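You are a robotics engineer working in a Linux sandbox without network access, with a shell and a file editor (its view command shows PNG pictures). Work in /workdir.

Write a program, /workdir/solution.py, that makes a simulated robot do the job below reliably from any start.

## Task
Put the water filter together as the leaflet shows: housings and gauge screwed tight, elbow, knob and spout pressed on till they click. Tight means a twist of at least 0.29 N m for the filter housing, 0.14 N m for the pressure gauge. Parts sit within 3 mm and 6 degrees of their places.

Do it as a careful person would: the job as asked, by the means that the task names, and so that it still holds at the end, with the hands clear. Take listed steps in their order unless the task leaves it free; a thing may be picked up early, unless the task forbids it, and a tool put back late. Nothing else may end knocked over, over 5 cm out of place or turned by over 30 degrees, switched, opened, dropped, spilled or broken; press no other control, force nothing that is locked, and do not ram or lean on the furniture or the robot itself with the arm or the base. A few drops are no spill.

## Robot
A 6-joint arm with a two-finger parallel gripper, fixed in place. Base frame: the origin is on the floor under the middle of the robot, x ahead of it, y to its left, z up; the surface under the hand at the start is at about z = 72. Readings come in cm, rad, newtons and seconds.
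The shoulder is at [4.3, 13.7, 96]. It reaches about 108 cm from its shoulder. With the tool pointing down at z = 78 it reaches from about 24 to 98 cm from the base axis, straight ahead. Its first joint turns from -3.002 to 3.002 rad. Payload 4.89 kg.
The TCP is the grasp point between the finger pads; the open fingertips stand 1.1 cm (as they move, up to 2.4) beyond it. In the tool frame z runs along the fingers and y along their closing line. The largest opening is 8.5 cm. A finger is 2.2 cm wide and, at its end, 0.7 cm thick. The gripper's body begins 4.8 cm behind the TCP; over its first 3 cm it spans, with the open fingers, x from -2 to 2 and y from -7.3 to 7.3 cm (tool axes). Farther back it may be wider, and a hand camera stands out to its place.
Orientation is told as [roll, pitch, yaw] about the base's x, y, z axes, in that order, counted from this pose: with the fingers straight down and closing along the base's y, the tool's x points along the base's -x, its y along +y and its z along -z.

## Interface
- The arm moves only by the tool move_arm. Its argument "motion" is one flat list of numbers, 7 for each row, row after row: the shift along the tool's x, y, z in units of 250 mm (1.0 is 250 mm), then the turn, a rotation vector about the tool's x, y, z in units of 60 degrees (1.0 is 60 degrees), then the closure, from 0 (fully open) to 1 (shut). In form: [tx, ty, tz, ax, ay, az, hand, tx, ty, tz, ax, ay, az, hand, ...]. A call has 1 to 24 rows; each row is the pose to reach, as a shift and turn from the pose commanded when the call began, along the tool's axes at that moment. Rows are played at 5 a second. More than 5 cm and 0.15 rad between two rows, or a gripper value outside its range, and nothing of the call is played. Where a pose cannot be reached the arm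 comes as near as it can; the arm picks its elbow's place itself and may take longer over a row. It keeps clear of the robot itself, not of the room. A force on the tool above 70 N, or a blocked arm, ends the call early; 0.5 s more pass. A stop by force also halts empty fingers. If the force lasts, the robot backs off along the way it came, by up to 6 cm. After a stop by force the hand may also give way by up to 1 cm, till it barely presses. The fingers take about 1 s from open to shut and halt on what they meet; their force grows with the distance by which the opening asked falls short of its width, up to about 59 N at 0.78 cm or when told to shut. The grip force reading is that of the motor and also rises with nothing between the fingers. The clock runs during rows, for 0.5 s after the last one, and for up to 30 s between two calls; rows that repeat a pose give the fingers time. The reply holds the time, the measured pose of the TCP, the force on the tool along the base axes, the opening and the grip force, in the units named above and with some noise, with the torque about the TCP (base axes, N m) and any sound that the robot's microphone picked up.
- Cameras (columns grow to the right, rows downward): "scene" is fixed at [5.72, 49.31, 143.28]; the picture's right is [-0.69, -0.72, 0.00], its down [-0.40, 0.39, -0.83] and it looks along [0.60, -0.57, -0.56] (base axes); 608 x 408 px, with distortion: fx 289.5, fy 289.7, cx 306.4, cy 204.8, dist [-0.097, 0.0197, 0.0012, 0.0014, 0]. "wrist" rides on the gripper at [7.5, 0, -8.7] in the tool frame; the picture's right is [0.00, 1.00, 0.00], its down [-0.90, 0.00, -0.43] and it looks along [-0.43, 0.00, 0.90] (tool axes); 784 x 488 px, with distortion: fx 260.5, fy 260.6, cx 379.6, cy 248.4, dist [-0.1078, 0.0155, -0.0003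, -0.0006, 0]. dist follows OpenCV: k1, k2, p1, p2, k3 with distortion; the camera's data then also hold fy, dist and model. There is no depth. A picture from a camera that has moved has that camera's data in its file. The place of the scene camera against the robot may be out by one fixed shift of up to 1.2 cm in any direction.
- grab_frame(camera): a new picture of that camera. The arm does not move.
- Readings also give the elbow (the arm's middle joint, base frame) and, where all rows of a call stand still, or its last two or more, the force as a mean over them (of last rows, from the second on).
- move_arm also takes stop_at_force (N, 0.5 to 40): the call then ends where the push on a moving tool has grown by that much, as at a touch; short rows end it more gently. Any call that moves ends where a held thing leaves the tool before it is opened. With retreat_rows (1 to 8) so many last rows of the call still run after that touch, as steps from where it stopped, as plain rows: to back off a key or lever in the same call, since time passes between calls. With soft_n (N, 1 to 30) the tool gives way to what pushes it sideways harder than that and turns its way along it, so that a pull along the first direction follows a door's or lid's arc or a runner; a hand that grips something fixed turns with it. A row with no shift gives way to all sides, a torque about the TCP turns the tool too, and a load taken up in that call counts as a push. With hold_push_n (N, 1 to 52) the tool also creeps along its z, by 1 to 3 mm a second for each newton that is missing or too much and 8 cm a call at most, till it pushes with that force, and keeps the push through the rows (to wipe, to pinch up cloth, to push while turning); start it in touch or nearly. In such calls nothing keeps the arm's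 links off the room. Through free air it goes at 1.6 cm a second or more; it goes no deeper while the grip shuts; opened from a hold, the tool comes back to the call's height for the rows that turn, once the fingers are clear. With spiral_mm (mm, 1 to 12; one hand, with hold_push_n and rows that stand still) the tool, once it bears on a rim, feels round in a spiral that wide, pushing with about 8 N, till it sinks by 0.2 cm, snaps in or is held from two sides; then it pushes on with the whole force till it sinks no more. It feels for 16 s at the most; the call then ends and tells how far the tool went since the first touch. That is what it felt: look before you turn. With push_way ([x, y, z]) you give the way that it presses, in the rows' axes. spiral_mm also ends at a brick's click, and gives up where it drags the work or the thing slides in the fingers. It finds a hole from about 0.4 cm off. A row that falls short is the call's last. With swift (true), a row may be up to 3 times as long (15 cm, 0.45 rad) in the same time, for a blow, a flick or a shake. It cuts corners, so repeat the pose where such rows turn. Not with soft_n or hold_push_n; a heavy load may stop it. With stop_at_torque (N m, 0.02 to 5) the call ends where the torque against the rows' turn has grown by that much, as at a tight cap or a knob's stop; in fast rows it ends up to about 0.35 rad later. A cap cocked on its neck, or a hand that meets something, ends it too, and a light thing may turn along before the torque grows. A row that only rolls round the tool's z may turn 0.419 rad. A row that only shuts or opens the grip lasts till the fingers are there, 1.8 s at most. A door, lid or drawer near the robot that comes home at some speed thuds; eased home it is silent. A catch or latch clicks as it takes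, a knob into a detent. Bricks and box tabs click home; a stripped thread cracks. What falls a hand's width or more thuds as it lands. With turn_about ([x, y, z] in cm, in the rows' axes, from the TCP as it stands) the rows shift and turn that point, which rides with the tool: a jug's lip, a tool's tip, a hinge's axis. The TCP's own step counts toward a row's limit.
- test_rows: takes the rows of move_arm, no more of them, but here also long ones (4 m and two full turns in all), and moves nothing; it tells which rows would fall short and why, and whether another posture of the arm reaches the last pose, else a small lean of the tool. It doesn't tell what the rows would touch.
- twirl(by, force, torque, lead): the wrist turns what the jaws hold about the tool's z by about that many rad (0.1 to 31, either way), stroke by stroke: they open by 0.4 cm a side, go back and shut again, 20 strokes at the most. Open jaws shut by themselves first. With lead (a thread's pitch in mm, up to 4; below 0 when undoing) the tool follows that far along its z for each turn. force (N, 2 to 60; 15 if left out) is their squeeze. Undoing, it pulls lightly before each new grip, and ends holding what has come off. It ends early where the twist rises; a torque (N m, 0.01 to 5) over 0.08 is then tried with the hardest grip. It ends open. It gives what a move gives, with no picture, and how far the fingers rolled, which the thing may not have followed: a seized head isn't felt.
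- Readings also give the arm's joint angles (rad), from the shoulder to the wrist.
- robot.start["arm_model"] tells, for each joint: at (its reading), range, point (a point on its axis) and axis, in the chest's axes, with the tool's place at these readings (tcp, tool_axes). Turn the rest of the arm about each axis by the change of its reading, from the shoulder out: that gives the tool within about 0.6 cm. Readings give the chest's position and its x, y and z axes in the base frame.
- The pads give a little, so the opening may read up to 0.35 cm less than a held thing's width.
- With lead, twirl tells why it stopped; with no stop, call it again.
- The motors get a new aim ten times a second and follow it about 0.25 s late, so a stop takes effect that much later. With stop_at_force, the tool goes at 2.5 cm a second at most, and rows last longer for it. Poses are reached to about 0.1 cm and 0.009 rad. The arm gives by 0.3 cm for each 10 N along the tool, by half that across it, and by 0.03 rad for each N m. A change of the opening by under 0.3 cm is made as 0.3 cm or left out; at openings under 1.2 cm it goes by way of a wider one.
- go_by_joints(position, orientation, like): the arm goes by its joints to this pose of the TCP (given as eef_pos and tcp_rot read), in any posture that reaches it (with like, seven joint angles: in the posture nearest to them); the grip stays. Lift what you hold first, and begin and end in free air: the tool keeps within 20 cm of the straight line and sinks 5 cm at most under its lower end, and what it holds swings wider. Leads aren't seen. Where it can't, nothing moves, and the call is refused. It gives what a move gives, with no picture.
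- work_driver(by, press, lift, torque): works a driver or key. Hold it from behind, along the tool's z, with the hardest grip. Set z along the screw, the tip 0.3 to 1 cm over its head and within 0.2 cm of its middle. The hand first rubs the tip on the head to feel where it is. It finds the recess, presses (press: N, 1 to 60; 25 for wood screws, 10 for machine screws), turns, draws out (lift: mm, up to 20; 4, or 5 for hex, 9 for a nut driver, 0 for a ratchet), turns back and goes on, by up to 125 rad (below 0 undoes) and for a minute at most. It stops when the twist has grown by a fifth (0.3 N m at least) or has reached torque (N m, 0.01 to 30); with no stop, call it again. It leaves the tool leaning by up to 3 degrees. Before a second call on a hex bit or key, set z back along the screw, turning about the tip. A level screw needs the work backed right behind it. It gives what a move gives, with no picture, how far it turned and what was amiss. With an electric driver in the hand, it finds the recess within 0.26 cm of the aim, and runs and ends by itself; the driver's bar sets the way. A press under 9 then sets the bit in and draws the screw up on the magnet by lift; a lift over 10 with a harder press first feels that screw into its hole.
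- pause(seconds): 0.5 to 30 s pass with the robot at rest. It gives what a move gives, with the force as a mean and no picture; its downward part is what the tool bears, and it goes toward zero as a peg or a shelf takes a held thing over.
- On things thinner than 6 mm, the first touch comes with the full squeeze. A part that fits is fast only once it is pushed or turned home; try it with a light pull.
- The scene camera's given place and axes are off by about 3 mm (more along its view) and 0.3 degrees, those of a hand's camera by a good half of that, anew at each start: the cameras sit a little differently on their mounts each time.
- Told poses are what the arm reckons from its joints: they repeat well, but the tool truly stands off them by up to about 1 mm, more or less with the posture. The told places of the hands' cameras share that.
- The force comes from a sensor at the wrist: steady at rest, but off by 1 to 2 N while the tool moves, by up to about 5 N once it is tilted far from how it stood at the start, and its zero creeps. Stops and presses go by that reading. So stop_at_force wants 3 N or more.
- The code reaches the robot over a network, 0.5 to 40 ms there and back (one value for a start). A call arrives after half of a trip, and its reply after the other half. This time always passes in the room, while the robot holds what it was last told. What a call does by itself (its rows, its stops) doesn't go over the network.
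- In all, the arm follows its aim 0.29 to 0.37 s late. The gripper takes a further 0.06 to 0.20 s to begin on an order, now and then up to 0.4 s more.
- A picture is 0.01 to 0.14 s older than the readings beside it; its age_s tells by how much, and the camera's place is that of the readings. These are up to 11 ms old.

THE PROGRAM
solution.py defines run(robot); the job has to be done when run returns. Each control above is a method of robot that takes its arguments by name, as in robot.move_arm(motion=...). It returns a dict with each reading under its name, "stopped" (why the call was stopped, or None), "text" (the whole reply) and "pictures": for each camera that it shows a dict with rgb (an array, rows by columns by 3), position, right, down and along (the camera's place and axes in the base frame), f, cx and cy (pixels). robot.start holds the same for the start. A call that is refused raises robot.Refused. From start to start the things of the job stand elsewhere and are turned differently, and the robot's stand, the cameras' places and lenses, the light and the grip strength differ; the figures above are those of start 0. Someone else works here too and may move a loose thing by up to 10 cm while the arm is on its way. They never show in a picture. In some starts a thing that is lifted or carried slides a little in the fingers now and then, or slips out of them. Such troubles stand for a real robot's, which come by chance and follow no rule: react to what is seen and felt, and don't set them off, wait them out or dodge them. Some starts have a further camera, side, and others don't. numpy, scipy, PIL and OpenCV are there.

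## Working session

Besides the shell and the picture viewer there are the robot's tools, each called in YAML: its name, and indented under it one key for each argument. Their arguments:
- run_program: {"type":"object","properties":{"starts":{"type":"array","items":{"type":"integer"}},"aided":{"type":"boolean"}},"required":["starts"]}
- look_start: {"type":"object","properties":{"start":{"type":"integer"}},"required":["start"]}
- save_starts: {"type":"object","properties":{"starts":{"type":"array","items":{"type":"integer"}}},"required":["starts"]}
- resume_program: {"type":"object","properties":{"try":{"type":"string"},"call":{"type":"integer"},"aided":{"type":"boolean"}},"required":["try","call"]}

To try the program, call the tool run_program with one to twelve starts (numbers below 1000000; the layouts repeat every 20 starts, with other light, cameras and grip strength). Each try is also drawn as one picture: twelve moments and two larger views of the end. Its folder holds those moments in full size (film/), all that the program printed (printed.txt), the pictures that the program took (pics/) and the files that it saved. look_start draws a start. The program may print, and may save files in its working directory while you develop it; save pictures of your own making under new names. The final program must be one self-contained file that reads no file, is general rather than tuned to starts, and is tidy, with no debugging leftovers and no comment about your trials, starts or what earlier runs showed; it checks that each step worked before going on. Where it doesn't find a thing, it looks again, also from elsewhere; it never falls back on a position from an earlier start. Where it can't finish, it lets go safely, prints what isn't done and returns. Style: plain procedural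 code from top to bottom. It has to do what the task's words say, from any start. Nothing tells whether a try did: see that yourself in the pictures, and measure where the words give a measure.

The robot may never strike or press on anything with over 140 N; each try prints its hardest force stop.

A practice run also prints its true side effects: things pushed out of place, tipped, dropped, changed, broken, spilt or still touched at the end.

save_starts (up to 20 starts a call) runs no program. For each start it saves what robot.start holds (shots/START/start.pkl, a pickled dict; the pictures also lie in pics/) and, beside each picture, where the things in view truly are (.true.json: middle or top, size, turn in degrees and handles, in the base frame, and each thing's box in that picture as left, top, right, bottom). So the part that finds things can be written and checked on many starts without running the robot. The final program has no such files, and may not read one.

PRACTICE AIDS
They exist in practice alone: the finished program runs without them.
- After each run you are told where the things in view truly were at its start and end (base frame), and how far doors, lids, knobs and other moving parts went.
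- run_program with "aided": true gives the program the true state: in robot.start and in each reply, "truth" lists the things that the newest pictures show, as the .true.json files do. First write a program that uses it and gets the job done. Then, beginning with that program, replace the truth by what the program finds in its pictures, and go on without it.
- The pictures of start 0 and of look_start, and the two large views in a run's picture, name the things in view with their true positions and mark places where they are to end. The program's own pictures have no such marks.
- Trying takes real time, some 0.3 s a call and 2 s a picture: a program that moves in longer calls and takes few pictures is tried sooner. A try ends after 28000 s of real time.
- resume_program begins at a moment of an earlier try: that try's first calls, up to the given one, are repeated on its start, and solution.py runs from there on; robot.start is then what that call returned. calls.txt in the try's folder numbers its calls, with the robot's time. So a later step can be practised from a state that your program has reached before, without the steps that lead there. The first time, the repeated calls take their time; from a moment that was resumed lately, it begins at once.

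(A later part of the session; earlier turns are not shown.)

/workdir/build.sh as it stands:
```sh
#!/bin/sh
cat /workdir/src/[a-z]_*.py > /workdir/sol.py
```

```bash
cd /workdir; ./L | cut -c1-200
```

```text
/workdir/runs/027_start2
STEP 11 elbow call 744 cpu 1
INSPECT 1s elbow c[82.64 -31.19 72.79] tilt 91.6 head -89.1 ERR[-0.06 0.21 -0.11] ttilt 90.0 tyaw 92.0 merit 2.35 sup 0.68 agr 0.87 [3, 4, 5]
PLAN none 0.5s
PLAN none 0.5s
PLAN 0.4s hold [0.00 0.00 1.60] cost 2.35 tilt 12 spin -89 -> [53.50 11.86 73.00] tilt 14 spin -0
HOVER True elbow c[82.62 -31.19 72.88] tilt 92.4 head -89.3 ERR[-0.08 0.21 -0.02] ttilt 90.0 tyaw 92.0 sup 0.68 6
  SEEN 7 1.0 sup 0.53 d [-0.22 0.00 0.16] rot -0.9
REF elbow c[82.58 -31.15 72.88] tilt 92.6 head -89.3 ERR[-0.02 0.25 -0.02] ttilt 90.0 tyaw 92.0
  SEEN 8 0.05 sup 0.57 d [0.01 -0.00 0.01] rot -0.0
  SEEN 8 1.0 sup 0.58 d [0.01 -0.00 0.03] rot -0.5
GRIP 8 kept elbow c[54.06 13.47 75.92] tilt 89.9 head 0.3 ERR[-0.14 -0.03 -0.08] ttilt 87.0 tyaw -178.0
INSPECT 2s elbow c[54.10 13.44 72.87] tilt 90.3 head 0.7 ERR[-0.20 0.04 -0.03] ttilt 90.0 tyaw -179.0 merit 2.42 sup 0.73 agr 0.85 [9, 10, 11]
PLAN none 0.6s
PLAN none 0.7s
PLAN 0.1s hold [0.65 0.00 2.40] cost 0.59 tilt 1 spin 91 -> [48.50 3.06 73.00] tilt 0 spin -90
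HOVER True elbow c[54.10 13.45 72.86] tilt 90.0 head 0.9 ERR[-0.20 0.05 -0.04] ttilt 90.0 tyaw -179.0 sup 0.72 12
  SEEN 13 1.0 sup 0.42 d [-0.22 0.00 0.41] rot -0.0
REF elbow c[54.10 13.48 72.83] tilt 89.9 head 0.9 ERR[-0.20 0.08 -0.07] ttilt 90.0 tyaw -179.0
  SEEN 14 0.05 sup 0.61 d [-0.00 0.00 0.00] rot 0.0
  SEEN 14 1.0 sup 0.62 d [-0.05 -0.00 0.08] rot 0.9
GRIP 14 kept elbow c[47.97 1.47 76.00] tilt 90.0 head 179.9 ERR[0.17 0.07 -0.10] ttilt 90.0 tyaw 0.0
INSPECT 1s elbow c[47.88 1.55 72.93] tilt 90.9 head 178.6 ERR[0.08 0.15 0.03] ttilt 90.0 tyaw 0.0 merit 2.29 sup 0.65 agr 0.83 [15, 16, 17]
PLAN none 0.9s
PLAN 0.2s hold [0.65 0.00 2.40] cost 1.29 tilt 45 spin -91 -> [54.35 5.81 72.00] tilt 46 spin -45
HOVER True elbow c[47.90 1.54 72.89] tilt 90.8 head 178.4 ERR[0.10 0.14 -0.01] ttilt 90.0 tyaw 0.0 sup 0.66 18
  SEEN 19 1.0 sup 0.59 d [-0.15 0.00 0.23] rot 1.1
REF elbow c[47.84 1.57 72.90] tilt 90.9 head 178.5 ERR[0.14 0.07 0.00] ttilt 90.0 tyaw -1.0
  SEEN 20 0.05 sup 0.66 d [-0.01 0.00 -0.00] rot -0.0
  SEEN 20 1.0 sup 0.64 d [0.04 0.00 -0.11] rot 0.8
GRIP 20 kept elbow c[54.04 5.42 76.55] tilt 0.3 head -135.2 ERR[0.14 0.12 -0.05] ttilt 1.0 tyaw 50.0
INSPECT 2s elbow c[54.03 5.54 73.54] tilt 0.2 head -130.8 ERR[0.13 0.14 -0.06] ttilt 0.0 tyaw 49.0 merit 2.25 sup 0.70 agr 0.79 [21, 22, 23]
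PLAN 0.2s hold [0.65 0.00 2.40] cost 1.13 tilt 12 spin 139 -> [67.40 20.68 75.95] tilt 12 spin -0
HOVER True elbow c[54.03 5.54 73.53] tilt 0.2 head -130.4 ERR[0.13 0.14 -0.07] ttilt 0.0 tyaw 49.0 sup 0.72 24
  SEEN 25 1.0 sup 0.55 d [-0.14 -0.00 0.35] rot -2.3
REF elbow c[54.01 5.54 73.57] tilt 0.3 head -130.4 ERR[0.11 0.14 -0.03] ttilt 0.0 tyaw 50.0
  SEEN 26 0.05 sup 0.57 d [0.00 -0.00 0.00] rot -0.0
  SEEN 26 1.0 sup 0.57 d [-0.06 -0.00 0.12] rot 0.5
GRIP 26 kept elbow c[67.42 21.20 79.62] tilt 0.2 head 89.8 ERR[0.02 -0.10 -0.08] ttilt 0.0 tyaw -90.0
STEP 12 spout call 875 cpu 12
INSPECT 3s spout c[62.63 -14.88 73.63] tilt 91.6 head 40.4 ERR[-0.07 0.12 0.23] ttilt 93.0 tyaw -38.0 merit 1.03 sup 0.39 agr 0.33 [27, 28, 29]
PLAN 1.5s hold [0.00 0.00 4.80] cost 2.06 tilt 35 spin -50 -> [67.32 -1.72 75.95] tilt 57 spin 88
HOVER True spout c[62.67 -14.83 73.57] tilt 91.5 head 40.6 ERR[-0.03 0.17 0.17] ttilt 93.0 tyaw -38.0 sup 0.35 30
  SEEN 31 1.0 sup 0.27 d [-0.27 0.00 0.31] rot -3.7
REF spout c[62.63 -14.85 73.55] tilt 91.6 head 40.6 ERR[-0.07 0.15 0.15] ttilt 93.0 tyaw -41.0
  SEEN 32 0.05 sup 0.18 d [-0.01 0.00 0.00] rot -0.0
  SEEN 32 1.0 sup 0.33 d [0.21 0.00 0.26] rot -0.0
GRIP 32 kept spout c[64.87 -1.69 84.96] tilt 0.1 head 179.7 ERR[0.07 -0.09 -0.14] ttilt 2.0 tyaw -94.0
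```

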